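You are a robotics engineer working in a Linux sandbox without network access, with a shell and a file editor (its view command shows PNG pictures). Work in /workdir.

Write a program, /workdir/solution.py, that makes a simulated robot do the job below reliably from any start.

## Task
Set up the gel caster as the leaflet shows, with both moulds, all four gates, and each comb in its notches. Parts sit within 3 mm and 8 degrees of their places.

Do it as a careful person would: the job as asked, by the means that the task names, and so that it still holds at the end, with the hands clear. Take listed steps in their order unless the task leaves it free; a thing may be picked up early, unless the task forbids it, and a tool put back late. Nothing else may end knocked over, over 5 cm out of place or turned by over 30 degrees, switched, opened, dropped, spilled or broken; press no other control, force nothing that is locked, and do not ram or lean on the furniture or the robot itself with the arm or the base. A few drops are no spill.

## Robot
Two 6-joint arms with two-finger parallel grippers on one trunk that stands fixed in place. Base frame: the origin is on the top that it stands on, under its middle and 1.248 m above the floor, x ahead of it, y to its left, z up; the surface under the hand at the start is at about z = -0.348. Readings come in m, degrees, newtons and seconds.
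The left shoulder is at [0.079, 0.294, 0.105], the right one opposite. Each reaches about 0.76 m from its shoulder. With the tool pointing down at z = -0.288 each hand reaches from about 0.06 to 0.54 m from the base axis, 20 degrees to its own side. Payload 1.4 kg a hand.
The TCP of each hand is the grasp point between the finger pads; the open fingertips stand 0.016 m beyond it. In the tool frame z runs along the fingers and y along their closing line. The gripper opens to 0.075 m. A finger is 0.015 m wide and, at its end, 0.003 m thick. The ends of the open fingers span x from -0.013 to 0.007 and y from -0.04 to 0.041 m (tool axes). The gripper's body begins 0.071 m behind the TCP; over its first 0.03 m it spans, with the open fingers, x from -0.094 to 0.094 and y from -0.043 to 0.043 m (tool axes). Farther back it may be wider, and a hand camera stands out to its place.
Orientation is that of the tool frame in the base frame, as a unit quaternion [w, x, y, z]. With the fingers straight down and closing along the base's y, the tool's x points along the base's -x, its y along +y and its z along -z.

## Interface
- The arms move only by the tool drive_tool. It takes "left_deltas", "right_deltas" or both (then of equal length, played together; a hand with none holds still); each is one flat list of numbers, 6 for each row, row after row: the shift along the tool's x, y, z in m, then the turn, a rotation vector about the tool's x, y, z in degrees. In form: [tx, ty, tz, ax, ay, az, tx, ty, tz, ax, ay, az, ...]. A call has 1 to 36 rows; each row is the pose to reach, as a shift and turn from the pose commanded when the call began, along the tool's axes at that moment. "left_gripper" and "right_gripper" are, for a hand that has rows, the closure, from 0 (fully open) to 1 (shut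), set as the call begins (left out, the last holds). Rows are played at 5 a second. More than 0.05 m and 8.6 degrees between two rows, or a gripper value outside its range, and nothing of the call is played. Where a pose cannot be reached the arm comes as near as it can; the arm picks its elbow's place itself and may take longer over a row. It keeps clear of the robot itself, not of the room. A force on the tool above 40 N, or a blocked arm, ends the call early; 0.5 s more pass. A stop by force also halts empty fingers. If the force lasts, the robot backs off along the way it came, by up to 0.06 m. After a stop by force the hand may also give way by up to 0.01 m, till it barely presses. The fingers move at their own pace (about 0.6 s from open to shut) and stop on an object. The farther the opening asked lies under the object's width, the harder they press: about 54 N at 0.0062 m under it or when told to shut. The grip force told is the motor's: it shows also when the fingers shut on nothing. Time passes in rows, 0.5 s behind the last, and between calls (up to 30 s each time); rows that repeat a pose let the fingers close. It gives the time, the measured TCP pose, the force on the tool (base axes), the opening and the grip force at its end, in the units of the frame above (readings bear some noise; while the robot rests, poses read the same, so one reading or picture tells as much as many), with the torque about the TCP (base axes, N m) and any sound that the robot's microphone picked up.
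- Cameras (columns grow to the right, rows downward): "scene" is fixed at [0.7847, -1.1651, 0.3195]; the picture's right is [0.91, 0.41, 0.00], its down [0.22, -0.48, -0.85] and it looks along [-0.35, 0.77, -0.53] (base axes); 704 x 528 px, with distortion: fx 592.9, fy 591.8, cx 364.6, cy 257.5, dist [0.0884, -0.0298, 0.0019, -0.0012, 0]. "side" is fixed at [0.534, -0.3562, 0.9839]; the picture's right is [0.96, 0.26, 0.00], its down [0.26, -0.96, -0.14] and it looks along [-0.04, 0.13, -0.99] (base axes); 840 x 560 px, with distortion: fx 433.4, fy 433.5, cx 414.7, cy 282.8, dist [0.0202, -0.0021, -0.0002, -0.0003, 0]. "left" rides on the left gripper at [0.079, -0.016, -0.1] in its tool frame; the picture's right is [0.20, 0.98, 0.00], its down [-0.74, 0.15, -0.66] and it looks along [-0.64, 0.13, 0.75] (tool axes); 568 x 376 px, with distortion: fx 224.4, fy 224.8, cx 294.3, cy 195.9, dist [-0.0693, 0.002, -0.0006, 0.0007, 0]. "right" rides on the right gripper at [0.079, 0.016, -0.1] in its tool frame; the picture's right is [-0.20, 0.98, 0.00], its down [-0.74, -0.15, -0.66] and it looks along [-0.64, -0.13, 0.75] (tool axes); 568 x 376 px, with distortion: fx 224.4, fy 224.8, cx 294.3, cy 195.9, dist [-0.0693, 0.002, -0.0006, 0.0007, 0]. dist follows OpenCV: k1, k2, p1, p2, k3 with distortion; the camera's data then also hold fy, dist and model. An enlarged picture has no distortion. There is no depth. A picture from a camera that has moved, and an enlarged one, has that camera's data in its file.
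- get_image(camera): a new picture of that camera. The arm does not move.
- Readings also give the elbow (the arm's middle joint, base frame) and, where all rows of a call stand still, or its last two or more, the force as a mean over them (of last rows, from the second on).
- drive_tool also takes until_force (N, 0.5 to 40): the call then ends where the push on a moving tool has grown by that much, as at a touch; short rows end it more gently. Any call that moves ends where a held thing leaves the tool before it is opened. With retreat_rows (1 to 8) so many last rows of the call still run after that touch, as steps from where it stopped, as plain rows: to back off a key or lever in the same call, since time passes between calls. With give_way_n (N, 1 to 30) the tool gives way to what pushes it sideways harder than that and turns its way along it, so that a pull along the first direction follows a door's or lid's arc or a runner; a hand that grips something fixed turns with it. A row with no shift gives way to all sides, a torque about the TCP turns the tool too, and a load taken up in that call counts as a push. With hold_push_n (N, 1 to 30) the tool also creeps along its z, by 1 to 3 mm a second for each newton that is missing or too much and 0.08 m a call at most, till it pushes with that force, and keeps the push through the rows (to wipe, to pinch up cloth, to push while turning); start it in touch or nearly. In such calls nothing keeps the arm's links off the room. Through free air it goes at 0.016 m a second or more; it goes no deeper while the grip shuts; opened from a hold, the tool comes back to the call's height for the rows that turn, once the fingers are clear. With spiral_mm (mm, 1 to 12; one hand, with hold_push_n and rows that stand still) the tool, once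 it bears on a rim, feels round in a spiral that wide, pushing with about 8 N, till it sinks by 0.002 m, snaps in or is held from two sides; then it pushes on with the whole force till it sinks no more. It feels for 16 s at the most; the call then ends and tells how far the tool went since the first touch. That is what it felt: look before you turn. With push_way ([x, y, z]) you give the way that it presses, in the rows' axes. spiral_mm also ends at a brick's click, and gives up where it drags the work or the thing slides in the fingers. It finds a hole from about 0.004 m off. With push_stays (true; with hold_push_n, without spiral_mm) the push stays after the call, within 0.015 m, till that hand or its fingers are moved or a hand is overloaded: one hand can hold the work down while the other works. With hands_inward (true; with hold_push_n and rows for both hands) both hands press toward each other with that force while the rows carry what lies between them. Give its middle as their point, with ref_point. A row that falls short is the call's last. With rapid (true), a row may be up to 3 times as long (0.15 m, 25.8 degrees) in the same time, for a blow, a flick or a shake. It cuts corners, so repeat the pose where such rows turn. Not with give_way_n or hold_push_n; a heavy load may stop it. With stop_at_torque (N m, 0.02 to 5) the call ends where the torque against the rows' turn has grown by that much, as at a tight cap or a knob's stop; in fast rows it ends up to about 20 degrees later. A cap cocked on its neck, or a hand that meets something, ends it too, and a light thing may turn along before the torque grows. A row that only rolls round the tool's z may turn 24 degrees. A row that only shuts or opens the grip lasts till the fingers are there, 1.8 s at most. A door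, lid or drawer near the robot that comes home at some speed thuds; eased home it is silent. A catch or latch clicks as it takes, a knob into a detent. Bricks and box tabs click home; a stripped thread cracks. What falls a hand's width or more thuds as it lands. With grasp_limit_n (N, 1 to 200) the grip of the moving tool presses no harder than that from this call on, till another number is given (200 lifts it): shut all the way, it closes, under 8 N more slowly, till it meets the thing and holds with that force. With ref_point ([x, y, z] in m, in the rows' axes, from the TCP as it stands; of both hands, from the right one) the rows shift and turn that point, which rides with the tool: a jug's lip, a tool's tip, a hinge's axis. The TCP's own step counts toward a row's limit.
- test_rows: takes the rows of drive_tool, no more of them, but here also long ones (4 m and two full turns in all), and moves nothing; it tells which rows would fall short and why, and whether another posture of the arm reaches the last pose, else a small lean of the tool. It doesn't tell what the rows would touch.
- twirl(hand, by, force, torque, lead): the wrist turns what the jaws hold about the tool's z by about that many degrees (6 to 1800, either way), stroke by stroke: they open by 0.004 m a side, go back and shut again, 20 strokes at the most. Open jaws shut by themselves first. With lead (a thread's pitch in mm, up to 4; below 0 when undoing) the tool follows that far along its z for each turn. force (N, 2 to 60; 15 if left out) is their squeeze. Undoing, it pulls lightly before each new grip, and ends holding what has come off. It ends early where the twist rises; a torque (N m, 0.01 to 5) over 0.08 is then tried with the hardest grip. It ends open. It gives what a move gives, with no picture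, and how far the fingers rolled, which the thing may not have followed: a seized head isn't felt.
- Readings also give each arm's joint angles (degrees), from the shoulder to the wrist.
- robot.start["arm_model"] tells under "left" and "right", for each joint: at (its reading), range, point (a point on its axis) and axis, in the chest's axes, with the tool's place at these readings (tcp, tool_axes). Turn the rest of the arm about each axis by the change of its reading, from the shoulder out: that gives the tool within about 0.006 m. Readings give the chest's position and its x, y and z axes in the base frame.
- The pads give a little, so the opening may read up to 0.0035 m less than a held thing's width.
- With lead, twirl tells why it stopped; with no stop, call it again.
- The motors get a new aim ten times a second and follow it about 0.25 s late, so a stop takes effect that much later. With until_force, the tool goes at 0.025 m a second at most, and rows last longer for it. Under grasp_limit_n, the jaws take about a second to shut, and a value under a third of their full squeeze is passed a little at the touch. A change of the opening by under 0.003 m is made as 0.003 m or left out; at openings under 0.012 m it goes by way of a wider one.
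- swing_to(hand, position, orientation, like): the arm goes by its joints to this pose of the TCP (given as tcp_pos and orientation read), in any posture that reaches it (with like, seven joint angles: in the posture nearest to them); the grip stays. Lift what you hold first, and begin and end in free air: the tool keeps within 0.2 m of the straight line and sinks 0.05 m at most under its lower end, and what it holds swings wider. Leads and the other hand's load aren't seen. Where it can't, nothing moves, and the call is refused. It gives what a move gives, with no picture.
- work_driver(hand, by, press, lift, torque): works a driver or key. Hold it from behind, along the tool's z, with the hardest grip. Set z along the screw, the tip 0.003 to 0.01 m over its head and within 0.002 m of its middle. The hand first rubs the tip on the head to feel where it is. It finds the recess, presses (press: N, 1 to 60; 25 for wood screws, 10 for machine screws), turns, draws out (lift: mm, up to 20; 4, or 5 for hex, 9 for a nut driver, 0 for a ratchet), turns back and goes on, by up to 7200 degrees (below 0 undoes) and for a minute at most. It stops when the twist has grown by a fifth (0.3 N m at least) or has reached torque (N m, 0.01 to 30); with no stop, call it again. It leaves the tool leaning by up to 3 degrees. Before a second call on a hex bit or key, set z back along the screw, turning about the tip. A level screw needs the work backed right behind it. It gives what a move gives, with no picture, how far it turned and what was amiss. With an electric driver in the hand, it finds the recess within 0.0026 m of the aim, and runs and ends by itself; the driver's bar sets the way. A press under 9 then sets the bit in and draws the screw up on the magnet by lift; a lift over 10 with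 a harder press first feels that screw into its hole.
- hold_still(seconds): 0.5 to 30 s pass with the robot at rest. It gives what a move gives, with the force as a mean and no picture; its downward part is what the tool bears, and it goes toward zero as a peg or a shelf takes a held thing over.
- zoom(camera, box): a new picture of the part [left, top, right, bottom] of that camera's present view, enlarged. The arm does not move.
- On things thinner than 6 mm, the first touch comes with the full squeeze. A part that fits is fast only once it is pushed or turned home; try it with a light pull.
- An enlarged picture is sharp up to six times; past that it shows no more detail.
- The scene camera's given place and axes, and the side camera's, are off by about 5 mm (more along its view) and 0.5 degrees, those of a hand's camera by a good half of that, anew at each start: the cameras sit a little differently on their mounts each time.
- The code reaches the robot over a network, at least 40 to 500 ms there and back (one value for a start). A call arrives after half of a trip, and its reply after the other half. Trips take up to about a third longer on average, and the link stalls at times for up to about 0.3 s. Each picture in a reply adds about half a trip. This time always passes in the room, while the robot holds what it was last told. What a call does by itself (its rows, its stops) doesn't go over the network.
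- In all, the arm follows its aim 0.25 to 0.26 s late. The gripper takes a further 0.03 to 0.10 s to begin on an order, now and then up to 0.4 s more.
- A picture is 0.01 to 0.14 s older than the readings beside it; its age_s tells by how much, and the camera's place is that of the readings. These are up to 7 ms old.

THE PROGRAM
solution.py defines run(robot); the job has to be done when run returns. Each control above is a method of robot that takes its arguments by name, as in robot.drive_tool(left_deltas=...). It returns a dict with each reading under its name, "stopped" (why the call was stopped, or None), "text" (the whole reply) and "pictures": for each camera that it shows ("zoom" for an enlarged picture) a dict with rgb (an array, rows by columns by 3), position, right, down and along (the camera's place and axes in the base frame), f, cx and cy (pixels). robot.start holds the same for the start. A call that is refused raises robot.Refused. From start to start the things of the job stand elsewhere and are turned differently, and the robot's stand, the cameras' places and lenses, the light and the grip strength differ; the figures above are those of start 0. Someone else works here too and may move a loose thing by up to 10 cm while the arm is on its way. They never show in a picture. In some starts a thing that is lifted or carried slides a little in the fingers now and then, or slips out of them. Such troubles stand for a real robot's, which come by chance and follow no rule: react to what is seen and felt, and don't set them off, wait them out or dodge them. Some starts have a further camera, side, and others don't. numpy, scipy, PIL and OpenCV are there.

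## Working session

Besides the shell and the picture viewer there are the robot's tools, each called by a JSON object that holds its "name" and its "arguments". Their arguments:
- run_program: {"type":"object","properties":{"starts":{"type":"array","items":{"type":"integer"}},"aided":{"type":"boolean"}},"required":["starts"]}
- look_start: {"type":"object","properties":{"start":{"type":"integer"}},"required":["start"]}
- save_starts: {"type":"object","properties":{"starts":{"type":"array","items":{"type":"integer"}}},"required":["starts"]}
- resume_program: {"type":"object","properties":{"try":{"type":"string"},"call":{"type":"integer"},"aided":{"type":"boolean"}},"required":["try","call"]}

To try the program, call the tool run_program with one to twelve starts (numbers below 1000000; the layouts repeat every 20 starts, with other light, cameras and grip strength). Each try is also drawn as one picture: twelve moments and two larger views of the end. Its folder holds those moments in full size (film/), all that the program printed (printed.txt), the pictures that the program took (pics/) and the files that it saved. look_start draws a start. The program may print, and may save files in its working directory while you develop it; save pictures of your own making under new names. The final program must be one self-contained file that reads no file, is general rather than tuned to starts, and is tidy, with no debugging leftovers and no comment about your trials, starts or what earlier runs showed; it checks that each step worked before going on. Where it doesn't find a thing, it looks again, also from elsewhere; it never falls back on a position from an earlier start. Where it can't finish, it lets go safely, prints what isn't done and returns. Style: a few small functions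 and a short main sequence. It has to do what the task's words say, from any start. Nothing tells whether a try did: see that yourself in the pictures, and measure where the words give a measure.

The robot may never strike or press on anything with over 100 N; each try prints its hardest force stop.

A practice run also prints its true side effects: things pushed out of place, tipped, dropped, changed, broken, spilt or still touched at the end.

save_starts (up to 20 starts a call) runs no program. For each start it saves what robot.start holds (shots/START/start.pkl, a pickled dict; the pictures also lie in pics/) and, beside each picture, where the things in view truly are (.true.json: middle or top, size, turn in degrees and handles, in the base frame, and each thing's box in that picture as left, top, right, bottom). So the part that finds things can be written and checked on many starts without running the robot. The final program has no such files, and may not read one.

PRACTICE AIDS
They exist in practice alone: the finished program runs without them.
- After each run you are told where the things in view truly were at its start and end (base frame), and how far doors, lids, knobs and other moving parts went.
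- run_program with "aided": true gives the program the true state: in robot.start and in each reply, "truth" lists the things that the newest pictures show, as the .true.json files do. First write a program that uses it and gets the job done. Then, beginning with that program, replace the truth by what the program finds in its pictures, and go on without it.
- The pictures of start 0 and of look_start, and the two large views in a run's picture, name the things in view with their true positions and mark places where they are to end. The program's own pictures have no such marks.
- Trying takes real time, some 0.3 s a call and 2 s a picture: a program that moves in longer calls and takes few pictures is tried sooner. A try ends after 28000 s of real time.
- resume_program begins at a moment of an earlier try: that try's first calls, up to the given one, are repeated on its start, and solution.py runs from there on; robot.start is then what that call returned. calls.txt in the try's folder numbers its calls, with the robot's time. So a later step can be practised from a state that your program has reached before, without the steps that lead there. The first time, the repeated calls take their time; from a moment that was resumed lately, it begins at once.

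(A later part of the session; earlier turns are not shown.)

```bash
cd /workdir && ls && cat main.py
```

```text
__pycache__
cad.py
cal.py
core.py
dev.py
main.py
mont.py
pics
runs
shots
solution.py
start0
t1.py
t2.py
t3.py
t4.py
t5.py
t6.py
t7.py
v
"""Set up the gel caster: two moulds, four gates, four combs."""
import itertools

import cv2
import numpy as np
from numpy.linalg import inv, norm
from scipy.spatial import ConvexHull
from scipy.spatial.transform import Rotation

MM, DEG = 0.001, np.pi / 180
UNITS = np.array([MM] * 3 + [DEG] * 3)


class Trouble(Exception):
    """A step did not work."""


# ---------------------------------------------------------------- poses

def pose(xyz=(0, 0, 0), turn=(0, 0, 0)):
    T = np.eye(4)
    T[:3, :3] = Rotation.from_rotvec(turn).as_matrix()
    T[:3, 3] = xyz
    return T


def at(x=0, y=0, z=0, rx=0, ry=0, rz=0):
    """A pose from millimetres and degrees."""
    return pose(*np.split(UNITS * (x, y, z, rx, ry, rz), 2))


def twist(T):
    return np.r_[T[:3, 3], Rotation.from_matrix(T[:3, :3]).as_rotvec()]


def gap(a, b):
    """Pose b as seen from pose a, in millimetres and degrees."""
    return twist(inv(a) @ b) / UNITS


def apply(T, points):
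    return points @ T[:3, :3].T + T[:3, 3]


def raised(T, height):
    return at(z=height) @ T


# ---------------------------------------------------------------- shapes (mm)

class Shape:
    """A union of convex solids, with points sampled along its edges."""

    def __init__(self, solids, step=2.0):
        solids = [np.array(s, float) * MM for s in solids]
        hulls = [np.unique(ConvexHull(s).equations.round(7) + 0.0, axis=0) for s in solids]
        self.corners = np.vstack(solids)
        self.planes = np.tile([0, 0, 0, -1.0], (len(hulls), max(map(len, hulls)), 1))
        samples = []
        for k, (corners, planes) in enumerate(zip(solids, hulls)):
            self.planes[k, :len(planes)] = planes
            on = abs(corners @ planes[:, :3].T + planes[:, 3]) < 1e-6
            for i, j in itertools.combinations(range(len(corners)), 2):
                faces, span = planes[on[i] & on[j], :3], corners[j] - corners[i]
                count = round(norm(span) / (step * MM))
                if len(faces) == 2:
                    samples += [[corners[i] + span * (n + 0.5) / count, span / norm(span), *faces]
                                for n in range(count)]
        samples = np.array(samples)
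        outward = np.linalg.pinv(samples[:, 2:]) * 0.05 * MM
        filled = sum(self.contains(samples[:, 0] + outward @ side) * 1
                     for side in ((1, 1), (1, -1), (-1, 1)))
        self.edges = samples[filled % 2 == 0]

    def contains(self, points):
        return (self.planes[..., :3] @ points.T + self.planes[..., 3:] < 0).all(1).any(0)

    def hides(self, points, eye):
        """Which points this shape covers as seen from the eye."""
        start = self.planes[..., :3] @ points.T + self.planes[..., 3:] + 0.02 * MM
        end = (self.planes[..., :3] @ eye + self.planes[..., 3])[..., None]
        with np.errstate(divide="ignore", invalid="ignore"):
            t = start / (start - end)
        enter = np.where(start > 0, np.where(end < 0, t, 2), 0).max(1)
        leave = np.where((start <= 0) & (end > 0), t, 1).min(1)
        return (enter < leave).any(0)


def box(xs, ys, zs):
    return list(itertools.product(xs, ys, zs))


def both(value):
    return -value, value


def bevelled(x, y, z0, z1, c):
    return (box(both(x), both(y - c), (z0 + c, z1 - c)) + box(both(x - c), both(y), (z0 + c, z1 - c))
            + box(both(x - c), both(y - c), (z0, z1)))


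def notched_wall(xs, length, notches, foot, top):
    """A wall along y with 8 mm deep notches, their mouths chamfered."""
    solids = [box(xs, both(length), (foot, top - 8))]
    ends = [-length, *(y + s for y in notches for s in both(2.85)), length]
    for y0, y1 in zip(ends[::2], ends[1::2]):
        tooth = box(xs, (y0, y1), (top - 8,))
        for y, inward in ((y0, 1.5), (y1, -1.5)):
            free = abs(y) == length
            tooth += box(xs, (y,), (top,)) if free else (
                box(xs, (y,), (top - 1.5,)) + box(xs, (y + inward,), (top,)))
        solids.append(tooth)
    return solids


def caster_shape():
    solids = [box(both(107.15), (-87.45, 69.35), (3.4, 13.75))]
    for bay, end in itertools.product(both(BAY), both(1)):
        solids.append(box((bay - 30, bay + 30), (end * 50.4, end * 56.3), (13, 16.7)))
        for side in both(1):
            post = [box((34.8, 41), (41.5, 65.5), (13,)) + box((34.8,), (41.5, 65.5), (36.5,))
                    + box((36.3, 41), (41.5, 65.5), (38,))]
            for slot, mouth, far in ((50.7, 49.2, 41.5), (56.3, 57.8, 65.5)):
                post.append(box((29.6, 34.8), (slot, far), (13,)) + box((29.6, 34.8), (slot,), (36.5,))
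                            + box((29.6, 34.8), (mouth, far), (38,)))
            solids += [np.array(s) * (side, end, 1) + (bay, 0, 0) for s in post]
    return Shape(solids)


def mould_shape():
    walls = [s for side in both(1) for s in notched_wall((side * 25, side * 29), 50, (-32, 0, 32), 1.2, 30)]
    return Shape([box(both(25), both(50), (1.2, 3.9))] + walls, 1.5)


def rack_shape(top):
    walls = [s for side in both(1) for s in notched_wall((side * 25, side * 30), 80, RACK_SLOTS, 2, top)]
    return Shape([box(both(35.4), both(84.5), (0.4, 2.7))] + walls)


def finger_shape(side):
    levels = [box((6.5, back), (side * inner, side * outer), (z,)) for z, back, inner, outer in
              ((15.5, -5.15, -0.15, 2.88), (-11.3, -29, 0.74, 7.45), (-46.5, -59.4, 2.94, 21.8), (-70, -60, 3, 24))]
    return Shape([a + b for a, b in zip(levels, levels[1:])], 1.0)


BAY, RACK_SLOTS = 56, (-66, -22, 22, 66)
SHAPES = {
    "caster": caster_shape(),
    "mould": mould_shape(),
    "gate": Shape([bevelled(34.3, 2.45, 0, 34, 0.8)], 1.0),
    "fine comb": Shape([bevelled(37, 2.5, 0, 28, 0.6)], 1.0),
    "gate rack": rack_shape(20),
    "comb rack": rack_shape(32),
    "finger+": finger_shape(1),
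    "finger-": finger_shape(-1),
}
SHAPES["coarse comb"] = SHAPES["fine comb"]


class Thing:
    def __init__(self, kind, T):
        self.kind, self.shape, self.pose = kind, SHAPES[kind], T
        self.height = self.shape.corners[:, 2].max() / MM


# ---------------------------------------------------------------- seeing

class View:
    """A picture without distortion, and the pose of its camera."""

    def __init__(self, picture):
        self.rgb, self.f = picture["rgb"], picture["f"]
        self.centre = np.array([picture["cx"], picture["cy"]])
        if "dist" in picture:
            K, square = (np.array([[self.f, 0, picture["cx"]], [0, fy, picture["cy"]], [0, 0, 1]])
                         for fy in (picture["fy"], self.f))
            self.rgb = cv2.undistort(self.rgb, K, np.array(picture["dist"], float), None, square)
        self.size = np.array(self.rgb.shape[1::-1])
        axes = np.array([picture[k] for k in ("right", "down", "along")]).T
        self.pose = pose(picture["position"], Rotation.from_matrix(axes).as_rotvec())
        self.tone = cv2.GaussianBlur(10 * np.sqrt(self.rgb.astype(np.float32) + 4), (0, 0), 0.8)

    def project(self, points):
        local = apply(inv(self.pose), points)
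        return self.f * local[..., :2] / np.maximum(local[..., 2:], 1e-3) + self.centre

    def shows(self, points, cover):
        """Indices of the points that lie in the picture and are not covered."""
        pixels = self.project(points)
        keep = np.flatnonzero(((pixels > 3) & (pixels < self.size - 4)).all(1))
        for thing in cover:
            back = inv(thing.pose)
            keep = keep[~thing.shape.hides(apply(back, points[keep]), apply(back, self.pose[:3, 3]))]
        return keep

    def edges(self, things, cover=()):
        """The things' visible edge points and their directions, in the room."""
        points = np.vstack([apply(t.pose, t.shape.edges[:, 0]) for t in things])
        ways = np.vstack([t.shape.edges[:, 1] @ t.pose[:3, :3].T for t in things])
        keep = self.shows(points, [*things, *cover])
        return points[keep], ways[keep]

    def trace(self, points, ways):
        """Where edge points fall in the picture, and the unit normals of their edges."""
        pixels = self.project(points)
        along = self.project(points + 1e-4 * ways) - pixels
        along /= norm(along, axis=1, keepdims=True) + 1e-12
        return pixels, along[:, ::-1] * (-1, 1)

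    def offsets(self, pixels, across, blur):
        """Distance along each normal to the picture's edges nearby, and how sure it is."""
        steps = np.arange(-int(3 * blur) - 4, int(3 * blur) + 5)
        line = pixels[:, None] + steps[:, None] * across[:, None]
        along = (across[:, ::-1] * (-1, 1))[:, None]
        tone = sum(sample(self.tone, line + s * along) for s in range(-2, 3)) / 5
        slope = norm(tone[:, 2:] - tone[:, :-2], axis=2) / 2
        a, b, c = slope[:, :-2], slope[:, 1:-1], slope[:, 2:]
        where = steps[2:-2] + 0.5 * (a - c) / np.minimum(a - 2 * b + c, -1e-6)
        weight = ((b > a) & (b >= c) & (b > 0.9)) * b / (b + 3) * np.exp(-0.5 * (where / blur) ** 2)
        total = weight.sum(1)
        return (weight * where).sum(1) / (total + 1e-9), total / (total + 0.15)


def sample(image, pixels):
    u, v = np.moveaxis(pixels.astype(np.float32), -1, 0)
    return cv2.remap(image, u, v, cv2.INTER_LINEAR, borderMode=cv2.BORDER_REPLICATE)


def fit(view, things, cover, frame, spread, blur=4.0, start=np.eye(4)):
    """The rigid motion that lays the things' edges on the picture's, and the share that match.

    spread tells how far (mm, degrees) they may be off along and about the axes of frame.
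    """
    stiff = np.diag((UNITS * spread) ** -2.0)
    motion, score = start, 0.0
    for blur in np.geomspace(blur, 1.0, 4):
        points, ways = view.edges([Thing(t.kind, motion @ t.pose) for t in things], cover)
        if len(points) < 20:
            return start, 0.0
        for _ in range(3):
            pixels, across = view.trace(points, ways)
            offset, sure = view.offsets(pixels, across, blur)
            nudges = [frame @ pose(*np.split(e, 2)) @ inv(frame) for e in 1e-6 * np.eye(6)]
            J = np.array([((view.project(apply(n, points)) - pixels) * across).sum(1) for n in nudges]) * 1e6
            weighted = J * sure / (3 * blur ** 2)
            pull = weighted @ offset - stiff @ twist(inv(frame) @ motion @ frame)
            step = frame @ pose(*np.split(np.linalg.solve(weighted @ J.T + stiff, pull), 2)) @ inv(frame)
            motion, points, ways = step @ motion, apply(step, points), ways @ step[:3, :3].T
            score = sure.mean()
    return motion, score


def slide(view, things, cover, reach, rolls):
    """The turn about the camera that best lays the things' edges on the picture's."""
    points, ways = view.edges(things, cover)
    if len(points) < 20:
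        return np.eye(4)
    pixels, across = view.trace(*(a[::1 + len(a) // 400] for a in (points, ways)))
    smooth = cv2.GaussianBlur(view.tone, (0, 0), 1.2)
    du, dv = (cv2.Sobel(smooth, -1, *d) / 8 for d in ((1, 0), (0, 1)))
    slopes = [norm(du * np.cos(a) + dv * np.sin(a), axis=2) for a in np.arange(8) * np.pi / 8]
    maps, pad = [], reach + 100
    for k in range(8):
        edge = np.maximum(slopes[k] - 0.7 * slopes[k - 4], 0).astype(np.float32)
        edge = cv2.GaussianBlur(edge / (edge + 1.5), (0, 0), 1.8)
        maps.append(np.pad(edge - cv2.blur(edge, (31, 31)), pad))
    best, middle = (-np.inf, pixels), pixels.mean(0)
    for roll in np.array(rolls) * DEG:
        turned = (pixels - middle) @ pose(turn=(0, 0, roll))[:2, :2].T + middle
        bins = np.round((np.arctan2(across[:, 1], across[:, 0]) + roll) * 8 / np.pi).astype(int) % 8
        votes = sum(maps[k][v - reach:v + reach + 1, u - reach:u + reach + 1]
                    for (u, v), k in zip(np.round(turned).astype(int) + pad, bins))
        if votes.max() > best[0]:
            best = votes.max(), turned + np.unravel_index(votes.argmax(), votes.shape)[::-1] - reach
    rays = [np.c_[(p - view.centre) / view.f, np.ones(len(p))] for p in (best[1], pixels)]
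    turn = Rotation.align_vectors(*(r / norm(r, axis=1, keepdims=True) for r in rays))[0]
    return view.pose @ pose(turn=turn.as_rotvec()) @ inv(view.pose)


# ---------------------------------------------------------------- the arms

class Hand:
    """One arm. Its pose is the reading, corrected by what its camera last saw."""

    def __init__(self, robot, name):
        self.robot, self.name, self.reply = robot, name, robot.start
        self.shift, self.turn = np.zeros(3), np.eye(3)
        self.eye = inv(self.read) @ View(robot.start["pictures"][name]).pose
        self.held, self.grip = None, None
        model = robot.start["arm_model"][name]
        real = norm(model["axis"], axis=1) > 0.5
        self.real = real
        self.axes = np.array(model["axis"])[real]
        self.axes /= norm(self.axes, axis=1, keepdims=True)
        self.pivots = np.array(model["point"])[real] + robot.start["chest position"]
        self.zero, self.limits = np.array(model["at"])[real] * DEG, np.array(model["range"])[real] * DEG
        self.home = self.read

    @property
    def read(self):
        w, *xyz = self.reply[self.name + "_orientation"]
        return pose(self.reply[self.name + "_tcp_pos"], Rotation.from_quat([*xyz, w]).as_rotvec())

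    @property
    def pose(self):
        T = self.read
        T[:3, :3], T[:3, 3] = self.turn @ T[:3, :3], T[:3, 3] + self.shift
        return T

    @property
    def width(self):
        return self.reply[self.name + "_grip_width"] / MM

    def as_read(self, T):
        T = T.copy()
        T[:3, :3], T[:3, 3] = self.turn.T @ T[:3, :3], T[:3, 3] - self.shift
        return T

    def forward(self, angles):
        """The tool's pose at these joint angles, and the Jacobian there."""
        T, joints = np.eye(4), []
        for pivot, axis, angle in zip(self.pivots, self.axes, angles - self.zero):
            joints.append((apply(T, pivot), T[:3, :3] @ axis))
            T = T @ pose(pivot, axis * angle) @ pose(-pivot)
        T = T @ self.home
        return T, np.array([[*np.cross(axis, T[:3, 3] - pivot), *axis] for pivot, axis in joints]).T

    def solve(self, goal):
        """Joint angles for a true pose and their least distance from a limit, in degrees."""
        goal, angles = self.as_read(goal), self.limits.mean(1) * (0, 1, 1, 1, 1, 0) + (0, 0.6, 0, 0.6, 0, 0)
        for _ in range(40):
            T, J = self.forward(angles)
            miss = np.r_[goal[:3, 3] - T[:3, 3], twist(goal @ inv(T))[3:]]
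            if norm(miss) < 1e-5:
                room = np.minimum(angles - self.limits[:, 0], self.limits[:, 1] - angles)
                return angles, room.min() / DEG
            step = np.linalg.solve(J.T @ J + 1e-5 * np.eye(6), J.T @ miss)
            angles = angles + step / max(1, norm(step) / 0.5)
        return angles, -90.0

    def drive(self, path, **options):
        """Play true poses as rows, the last one twice."""
        here = inv(self.read)
        rows = [twist(here @ self.as_read(T)) / (1, 1, 1, DEG, DEG, DEG) for T in [*path, path[-1]]]
        self.reply = self.robot.drive_tool(**{self.name + "_deltas": np.ravel(rows).tolist()}, **options)

    def step(self, goal, speed=20):
        """Go straight to a true pose, at about so many millimetres a row."""
        start, way = self.pose, gap(self.pose, goal)
        count = int(min(35, max(1, norm(way[:3]) / speed + 0.99, norm(way[3:]) / 4.5 + 0.99)))
        shares = (1 - np.cos(np.pi * np.arange(1, count + 1) / count)) / 2
        self.drive([start @ at(*way * share) for share in shares])

    def move(self, goal, within=5, speed=20):
        for _ in range(4):
            self.step(goal, speed)
            miss = gap(self.pose, goal)
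            if norm(miss[:3]) < within and norm(miss[3:]) < 3:
                return
        raise Trouble(f"the {self.name} hand does not get where it should")

    def open(self, width, force=200):
        self.drive([self.pose], **{self.name + "_gripper": 1 - width / 75}, grasp_limit_n=force)

    def fingers(self):
        return [Thing("finger" + sign, self.pose @ at(y=side * self.width / 2))
                for sign, side in (("+", 1), ("-", -1))]

    def picture(self, area=(0.27, 0.02, 0.77, 0.52)):
        height, width = self.robot.start["pictures"][self.name]["rgb"].shape[:2]
        corners = np.round(np.array(area) * (width, height, width, height)).astype(int).tolist()
        view = View(self.robot.zoom(camera=self.name, box=corners)["pictures"]["zoom"])
        view.pose = self.pose @ self.eye
        return view

    def calibrate(self):
        """Find the camera's place on the hand from the open fingers."""
        view, fingers = self.picture((0.33, 0.3, 0.71, 0.68)), self.fingers()
        motion, score = fit(view, fingers, (), self.pose, [3] * 3 + [0.3] * 3,
                            start=slide(view, fingers, (), 25, [0]))
        self.eye = inv(self.pose) @ inv(motion) @ view.pose
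        return score

    def orient(self, view, things, cover=(), reach=0):
        """Correct the hand's pose by things that stand still."""
        cover = [*cover, *self.fingers()]
        start = slide(view, things, cover, reach, np.arange(-6, 7) * 1.5 * reach / 90) if reach else np.eye(4)
        spread = [10] * 3 + [4] * 3 if reach else [2] * 3 + [0.7] * 3
        motion, score = fit(view, things, cover, self.pose, spread, 6 if reach else 4, start)
        true, read = inv(motion) @ self.pose, self.read
        self.shift, self.turn = true[:3, 3] - read[:3, 3], true[:3, :3] @ read[:3, :3].T
        view.pose = self.pose @ self.eye
        return score
```

```bash
cd /workdir && cat dev.py && cat mont.py && cat t7.py && cat solution.py && cat cad.py
```

```text
import numpy as np, pickle, os, sys, time, cv2, json
from scipy.spatial.transform import Rotation as Rot
np.set_printoptions(precision=4,suppress=True,linewidth=160)
def quat(R):
    q=Rot.from_matrix(R).as_quat(); return [float(q[3]),float(q[0]),float(q[1]),float(q[2])]
def qmat(q): return Rot.from_quat([q[1],q[2],q[3],q[0]]).as_matrix()
def tool(yaw,lean=0,roll=0):
    R0=np.diag([-1.,1,-1])
    return Rot.from_euler('z',yaw,degrees=True).as_matrix()@R0@Rot.from_euler('y',lean,degrees=True).as_matrix()@Rot.from_euler('x',roll,degrees=True).as_matrix()
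def camR(p):
    R=np.array([p['right'],p['down'],p['along']]).T
    u,_,v=np.linalg.svd(R); return u@v
def proj(p,X):
    X=np.atleast_2d(X); c=(X-np.array(p['position']))@camR(p)
    x=c[:,:2]/c[:,2:]
    if 'dist' in p:
        k1,k2,p1,p2,k3=p['dist']; r2=(x**2).sum(1)
        a,b=x.T; g=1+k1*r2+k2*r2**2+k3*r2**3
        x=np.c_[a*g+2*p1*a*b+p2*(r2+2*a*a),b*g+p1*(r2+2*b*b)+2*p2*a*b]
    return x*[p['f'],p.get('fy',p['f'])]+[p['cx'],p['cy']]
def loadpic(path):
    p=json.load(open(path.replace('.png','.json'))); p['rgb']=cv2.imread(path)[:,:,::-1].copy(); return p
def zoom_at(robot,cam,full,X,times):
    h,w=full['rgb'].shape[:2]; u,v=proj(full,X)[0]; a,b=w/times/2,h/times/2
    u=np.clip(u,a,w-a); v=np.clip(v,b,h-b)
    return robot.zoom(camera=cam,box=[int(u-a),int(v-b),int(u+a),int(v+b)])['pictures']['zoom']
class Rec:
    def __init__(s,robot,hand): s.robot=robot; s.hand=hand; s.log=[]; s.cmd=None
    def swing(s,p,R):
        s.r=s.robot.swing_to(hand=s.hand,position=list(map(float,p)),orientation=quat(R)); s.cmd=np.eye(4); s.cmd[:3,:3]=R; s.cmd[:3,3]=p
        s.r=s.robot.hold_still(seconds=0.6)
    def go(s,T,n=None,hold=2,**kw):
        D=np.linalg.inv(s.cmd)@T; d=np.r_[D[:3,3],np.degrees(Rot.from_matrix(D[:3,:3]).as_rotvec())]
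        n=n or int(max(1,np.ceil(np.linalg.norm(d[:3])/0.02),np.ceil(np.linalg.norm(d[3:])/6)))
        rows=[d*(k+1)/n for k in range(n)]+[d]*hold
        s.r=s.robot.drive_tool(**{s.hand+'_deltas':[float(x) for x in np.ravel(rows)]},**kw); s.cmd=T.copy()
    def shift(s,v,**kw):
        T=s.cmd.copy(); T[:3,3]+=v; s.go(T,**kw)
    def shot(s,tag,box):
        p=s.robot.zoom(camera=s.hand,box=box)['pictures']['zoom']
        s.log.append(dict(tag=tag,hand=s.hand,cmd=s.cmd.copy(),r={k:v for k,v in s.r.items() if k.startswith(s.hand)},pic=p))
import sys,cv2,numpy as np
def mont(files,out,cols=2,scale=1.0,gamma=1.0):
    ims=[cv2.imread(f) if isinstance(f,str) else f for f in files]
    ims=[cv2.resize(i,None,fx=scale,fy=scale,interpolation=cv2.INTER_AREA if scale<1 else cv2.INTER_CUBIC) for i in ims]
    h=max(i.shape[0] for i in ims); w=max(i.shape[1] for i in ims)
    rows=(len(ims)+cols-1)//cols
    M=np.zeros((rows*h,cols*w,3),np.uint8)
    for k,i in enumerate(ims):
        if gamma!=1: i=(255*(i/255.)**gamma).astype(np.uint8)
        M[k//cols*h:k//cols*h+i.shape[0],k%cols*w:k%cols*w+i.shape[1]]=i
        if isinstance(files[k],str): cv2.putText(M,files[k].split('/')[-1],(k%cols*w+3,k//cols*h+14),0,0.45,(0,255,255),1)
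    cv2.imwrite(out,M)
if __name__=='__main__':
    mont(sys.argv[5:],sys.argv[1],int(sys.argv[2]),float(sys.argv[3]),float(sys.argv[4]))
import main as m, pickle, numpy as np
from main import *
np.set_printoptions(precision=2,suppress=True,linewidth=160)
class R: pass
out={'left':[],'right':[]}
for s in range(20):
    r=R(); r.start=pickle.load(open(f'shots/{s}/start.pkl','rb'))
    for h in('left','right'):
        H=Hand(r,h); e0=H.eye.copy(); H.picture=lambda a: View(r.start['pictures'][h])
        sc=H.calibrate(); out[h].append(np.r_[twist(H.eye@inv(e0))/UNITS,sc])
for h in out: print(h,np.median(out[h],0),np.std(out[h],0),np.min(out[h],0)[-1])
def tool(yaw,lean): return at(rz=yaw)@at(ry=180)@at(ry=lean)
H=Hand(r,'right')
for z in (-0.30,-0.24,0.05,0.11):
  for p in [(0.406,0.146),(0.456,0.096),(0.277,-0.38),(0.409,-0.28),(0.35,0.146)]:
    print(z,p,[int(H.solve(pose((*p,z))@tool(90,l))[1]) for l in(10,0,-10,-15,-20,-25,-30)])
import sys; sys.path.insert(0,'/workdir')
from dev import *
def run(robot):
    log=[]; full=robot.start['pictures']['scene']
    for hand,s in (('right',-1),('left',1)):
        a=Rec(robot,hand); a.log=log
        a.swing([0.42,0.16*s,-0.18],tool(0,10)); T=a.cmd.copy()
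        for g in (0,0.5,0.9):
            a.go(T,**{hand+'_gripper':g},hold=4); a.shot(f'grip',[190,120,400,260]); a.shot(f'gripfull',[130,100,490,340])
        if hand=='right':
          for y in (-16,74,29):
            T[:3,:3]=tool(y); a.go(T,right_gripper=0.5); print(a.r['text'][-150:]); p=zoom_at(robot,'scene',full,T[:3,3]+[0,0,0.045],6)
            log.append(dict(tag='scene',hand=hand,r={k:v for k,v in a.r.items() if k.startswith(hand)},pic=p))
    pickle.dump(log,open('log.pkl','wb'))
from core import *
def caster_solids(p):
    S=[box((-p['px'],p['px']),(p['py0'],p['py1']),(p['pz0'],p['pz']))]
    H=p['H']; z=p['pz']-0.5
    for cx in (-p['bay'],p['bay']):
        for sy in (-1,1):
            S.append(box((cx-p['a0']-0.5,cx+p['a0']+0.5),(sy*p['s0'],sy*p['s1']),(z,p['sz'])))
            for sx in (-1,1):
                X=lambda *a:[cx+sx*v for v in a]; Y=lambda *a:[sy*v for v in a]
                S.append(box(X(p['a1'],p['a2']),Y(p['b0'],p['b3']),(z,))+box(X(p['a1']),Y(p['b0'],p['b3']),(H-p['wz'],))+box(X(p['a1']+p['wx'],p['a2']),Y(p['b0'],p['b3']),(H,)))
                for slot,end,s in ((p['b1'],p['b0'],-1),(p['b2'],p['b3'],1)):
                    xs=X(p['a0'],p['a1'])
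                    S.append(box(xs,Y(slot,end),(z,))+box(xs,Y(slot),(H-p['cz'],))+box(xs,Y(slot+s*p['cy'],end),(H,)))
    return S
CASTER=dict(px=108,py0=-88,py1=70,pz0=2,pz=12,H=38,bay=52,a0=30,a1=35,a2=41,b0=42,b1=50.5,b2=56.5,b3=65,s0=50.5,s1=56.5,sz=15,wz=2,wx=1.5,cz=2,cy=2)
def mould_solids(p):
    S=[box((-p['wi'],p['wi']),(-p['L'],p['L']),(0,p['fl']))]
    for s in (-1,1):
        xs=(s*p['wi'],s*p['wo'])
        S.append(box(xs,(-p['L'],p['L']),(0,p['nz'])))
        n,w,c,H=p['ny'],p['nw'],p['cy'],p['H']
        for y0,y1,c0,c1 in ((-p['L'],-n-w,0,1),(-n+w,-w,1,1),(w,n-w,1,1),(n+w,p['L'],1,0)):
            S.append(box(xs,(y0,y1),(p['nz'],))+box(xs,(y0+c*c0,y1-c*c1),(H,))+(box(xs,(y0,),(H-p['cz'],)) if c0 else [])+(box(xs,(y1,),(H-p['cz'],)) if c1 else []))
    return S
MOULD=dict(wi=25,wo=29,L=50,fl=3,nz=22,ny=32,nw=3,cy=2,cz=2,H=30)
def holder_solids(p):
    S=[box((-p['px'],p['px']),(-p['py'],p['py']),(0,p['pz']))]
    for s in (-1,1):
        xs=(s*p['wi'],s*p['wo'])
        S.append(box(xs,(-p['L'],p['L']),(p['pz']-0.5,p['nz'])))
        w,c,H=p['nw'],p['cy'],p['H']
        for y0,y1,c0,c1 in ((-p['L'],-66-w,0,1),(-66+w,-22-w,1,1),(-22+w,22-w,1,1),(22+w,66-w,1,1),(66+w,p['L'],1,0)):
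            S.append(box(xs,(y0,y1),(p['nz'],))+box(xs,(y0+c*c0,y1-c*c1),(H,))+(box(xs,(y0,),(H-p['cz'],)) if c0 else [])+(box(xs,(y1,),(H-p['cz'],)) if c1 else []))
    return S
GH=dict(px=36,py=85,pz=3,wi=24,wo=29,L=81,nz=11,nw=3,cy=2,cz=2,H=20)
CH=dict(px=36,py=85,pz=3,wi=24,wo=29,L=81,nz=23,nw=3,cy=2,cz=2,H=32)
def gate_solids(p):
    ys=(-p['t'],p['t'])
    return [box((-p['w'],p['w']),ys,(p['top'],p['top']-p['h']+p['cz']))+box((-p['w']+p['cx'],p['w']-p['cx']),ys,(p['top']-p['h'],))]
GATE=dict(w=34,t=2.5,top=0,h=34,cx=2,cz=2)
def comb_solids(p):
    ys=(-p['t'],p['t'])
    return [box((-p['w'],p['w']),ys,(p['top'],p['top']-p['h']))]
COMB=dict(w=37,t=2.5,top=0,h=28)
CASTER=dict(px=107.15,py0=-87.45,py1=69.35,pz0=3.4,pz=13.75,H=38,bay=56,a0=29.6,a1=34.8,a2=41,b0=41.5,b1=50.7,b2=56.3,b3=65.5,s0=50.4,s1=56.3,sz=16.7,wz=1.5,wx=1.5,cz=1.5,cy=1.5)
CAM={'right':np.array([0.079,0.016,-0.1]),'left':np.array([0.079,-0.016,-0.1])}
```

View /workdir/start0/pics/000_scene.png

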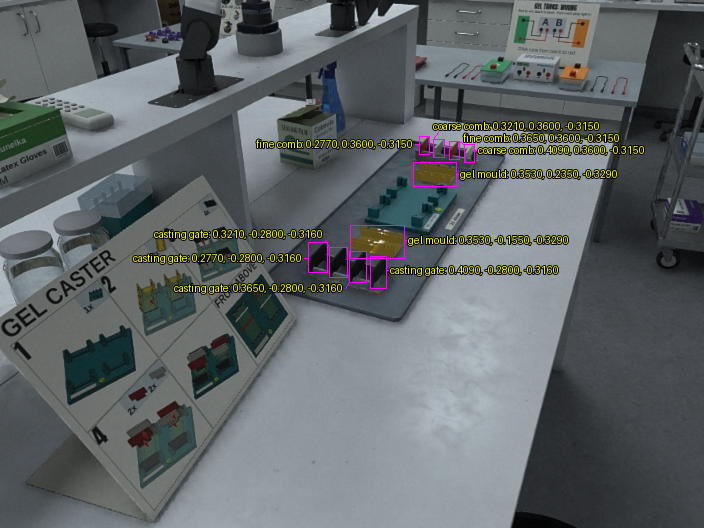

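View /workdir/start0/pics/000_side.png

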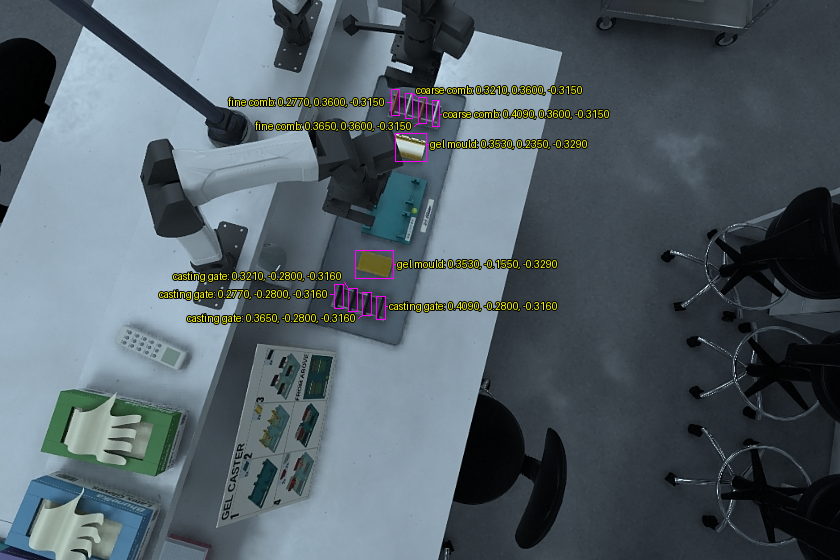

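```bash
cd /workdir && cat core.py | head -150; ls shots/0 shots/0/pics; cat shots/0/pics/*scene*.true.json | head -c 2500
```

```text
import itertools
import cv2
import numpy as np
from scipy.spatial import ConvexHull
from scipy.spatial.transform import Rotation

MM = 0.001
DEG = np.pi / 180
inv = np.linalg.inv


def pose(xyz=(0, 0, 0), turn=(0, 0, 0)):
    T = np.eye(4)
    T[:3, :3] = Rotation.from_rotvec(turn).as_matrix()
    T[:3, 3] = xyz
    return T


def twist(T):
    return np.r_[T[:3, 3], Rotation.from_matrix(T[:3, :3]).as_rotvec()]


def apply(T, points):
    return points @ T[:3, :3].T + T[:3, 3]


def box(xs, ys, zs):
    return list(itertools.product(xs, ys, zs))


class Model:
    def __init__(self, solids, step=1.5):
        self.solids = [np.array(s, float) * MM for s in solids]
        self.planes = np.tile([0, 0, 0, -1.0], (len(solids), 26, 1))
        samples, index = [], []
        most = 0
        for k, corners in enumerate(self.solids):
            planes = np.unique(ConvexHull(corners).equations.round(7) + 0.0, axis=0)
            self.planes[k, :len(planes)] = planes
            most = max(most, len(planes))
            on = abs(corners @ planes[:, :3].T + planes[:, 3]) < 1e-6
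            for i, j in itertools.combinations(range(len(corners)), 2):
                faces = planes[on[i] & on[j], :3]
                span = corners[j] - corners[i]
                length = np.linalg.norm(span)
                if len(faces) == 2 and length > 1.4 * MM:
                    count = max(1, round(length / (step * MM)))
                    for t in (np.arange(count) + 0.5) / count:
                        samples.append([corners[i] + t * span, span / length, *faces])
                        index.append((k, i, j, t))
        self.planes = self.planes[:, :most]
        samples = np.array(samples)
        dual = np.linalg.pinv(samples[:, 2:])
        around = [self.contains(samples[:, 0] + dual @ (np.array(s) * 0.05 * MM))
                  for s in ((1, 1), (1, -1), (-1, 1))]
        real = np.isin(np.sum(around, 0), (0, 2))
        self.points, self.tangents = samples[real, 0], samples[real, 1]
        self.normals = samples[real, 2:]
        self.index = np.array(index)[real]

    def contains(self, points):
        return ((self.planes[..., :3] @ points.T + self.planes[..., 3:]) < 0).all(1).any(0)

    def hides(self, points, eye):
        at = self.planes[..., :3] @ points.T + self.planes[..., 3:] + 0.02 * MM
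        to = (self.planes[..., :3] @ eye + self.planes[..., 3])[..., None]
        with np.errstate(divide="ignore", invalid="ignore"):
            t = at / (at - to)
        enter = np.where(at > 0, np.where(to < 0, t, 2), 0).max(1)
        leave = np.where((at <= 0) & (to > 0), t, 1).min(1)
        return (enter < leave).any(0)


class View:
    def __init__(self, picture):
        rgb, f = picture["rgb"], picture["f"]
        self.f, self.centre = f, np.array([picture["cx"], picture["cy"]])
        if "dist" in picture:
            K = np.array([[f, 0, picture["cx"]], [0, picture["fy"], picture["cy"]], [0, 0, 1]])
            square = K.copy()
            square[1, 1] = f
            rgb = cv2.undistort(rgb, K, np.array(picture["dist"], float), None, square)
        self.rgb = rgb
        self.size = np.array(rgb.shape[1::-1])
        axes = np.array([picture[k] for k in ("right", "down", "along")]).T
        self.pose = pose(picture["position"], Rotation.from_matrix(axes).as_rotvec())
        self.tone = cv2.GaussianBlur(np.sqrt(rgb.astype(np.float32) + 4) * 10, (0, 0), 0.8)

    def project(self, points):
        local = apply(inv(self.pose), points)
        return self.f * local[..., :2] / np.maximum(local[..., 2:], 1e-3) + self.centre

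    def inside(self, pixels, margin=3):
        return ((pixels > margin) & (pixels < self.size - 1 - margin)).all(-1)


def sample(image, pixels):
    pixels = pixels.astype(np.float32)
    return cv2.remap(image, pixels[..., 0], pixels[..., 1], cv2.INTER_LINEAR, borderMode=cv2.BORDER_REPLICATE)


def visible(view, bodies, others=()):
    out=[]
    for b,(model, T) in enumerate(bodies):
        P = apply(T, model.points)
        keep = np.flatnonzero(view.inside(view.project(P)))
        for m2, T2 in [*bodies, *others]:
            back = inv(T2)
            keep = keep[~m2.hides(apply(back, P[keep]), apply(back, view.pose[:3, 3]))]
        out.append((P[keep], model.tangents[keep] @ T[:3, :3].T, keep))
    return out


def normals2d(view, P, D):
    uv = view.project(P)
    along = view.project(P + 1e-4 * D) - uv
    along /= np.linalg.norm(along, axis=1, keepdims=True) + 1e-12
    return uv, along, along[:, ::-1] * [-1, 1]


def edge_profile(view, uv, along, across, reach):
    steps = np.arange(-reach - 1, reach + 2)
    line = uv[:, None] + steps[:, None] * across[:, None]
    tone = sum(sample(view.tone, line + s * along[:, None]) for s in (-2, -1, 0, 1, 2)) / 5
    return np.linalg.norm(tone[:, 2:] - tone[:, :-2], axis=2) / 2


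def edge_peaks(profile):
    a, b, c = profile[:, :-2], profile[:, 1:-1], profile[:, 2:]
    peak = (b > a) & (b >= c) & (b > 0.9)
    where = np.arange(b.shape[1]) - b.shape[1] // 2 + 0.5 * (a - c) / np.minimum(a - 2 * b + c, -1e-6)
    return where, peak * b / (b + 3)
shots/0:
pics
start.pkl

shots/0/pics:
000_left.json
000_left.png
000_left.true.json
000_right.json
000_right.png
000_right.true.json
000_scene.json
000_scene.png
000_scene.true.json
000_side.json
000_side.png
000_side.true.json
{"time_s": 0.0, "things": [{"name": "gel mould", "centre": [0.353, -0.155, -0.329], "size": [0.058, 0.1, 0.03], "yaw": 90.0, "tilt": 0, "foot_top_z": [-0.344, -0.314], "box": [350, 225, 404, 258]}, {"name": "casting gate", "centre": [0.409, -0.28, -0.316], "size": [0.068, 0.005, 0.034], "yaw": 90.0, "tilt": 0, "foot_top_z": [-0.333, -0.299], "box": [370, 256, 386, 288]}, {"name": "coarse comb", "centre": [0.409, 0.36, -0.315], "size": [0.074, 0.005, 0.045], "yaw": 90.0, "tilt": 0, "foot_top_z": [-0.338, -0.293], "box": [464, 144, 474, 162]}, {"name": "casting gate", "centre": [0.365, -0.28, -0.316], "size": [0.068, 0.005, 0.034], "yaw": 90.0, "tilt": 0, "foot_top_z": [-0.333, -0.299], "box": [349, 251, 366, 282]}, {"name": "fine comb", "centre": [0.365, 0.36, -0.315], "size": [0.074, 0.005, 0.045], "yaw": 90.0, "tilt": 0, "foot_top_z": [-0.338, -0.293], "box": [449, 141, 459, 159]}, {"name": "gel mould", "centre": [0.353, 0.235, -0.329], "size": [0.058, 0.1, 0.03], "yaw": 90.0, "tilt": 0, "foot_top_z": [-0.344, -0.314], "box": [413, 162, 456, 186]}, {"name": "casting gate", "centre": [0.321, -0.28, -0.316], "size": [0.068, 0.005, 0.034], "yaw": 90.0, "tilt": 0, "foot_top_z": [-0.333, -0.299], "box": [329, 247, 347, 277]}, {"name": "fine comb", "centre": [0.277, 0.36, -0.315], "size":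 [0.074, 0.005, 0.045], "yaw": 90.0, "tilt": 0, "foot_top_z": [-0.338, -0.293], "box": [419, 136, 429, 154]}, {"name": "casting gate", "centre": [0.277, -0.28, -0.316], "size": [0.068, 0.005, 0.034], "yaw": 90.0, "tilt": 0, "foot_top_z": [-0.333, -0.299], "box": [308, 242, 327, 272]}, {"name": "coarse comb", "centre": [0.321, 0.36, -0.315], "size": [0.074, 0.005, 0.045], "yaw": 90.0, "tilt": 0, "foot_top_z": [-0.338, -0.293], "box": [433, 139, 444, 157]}]}
```

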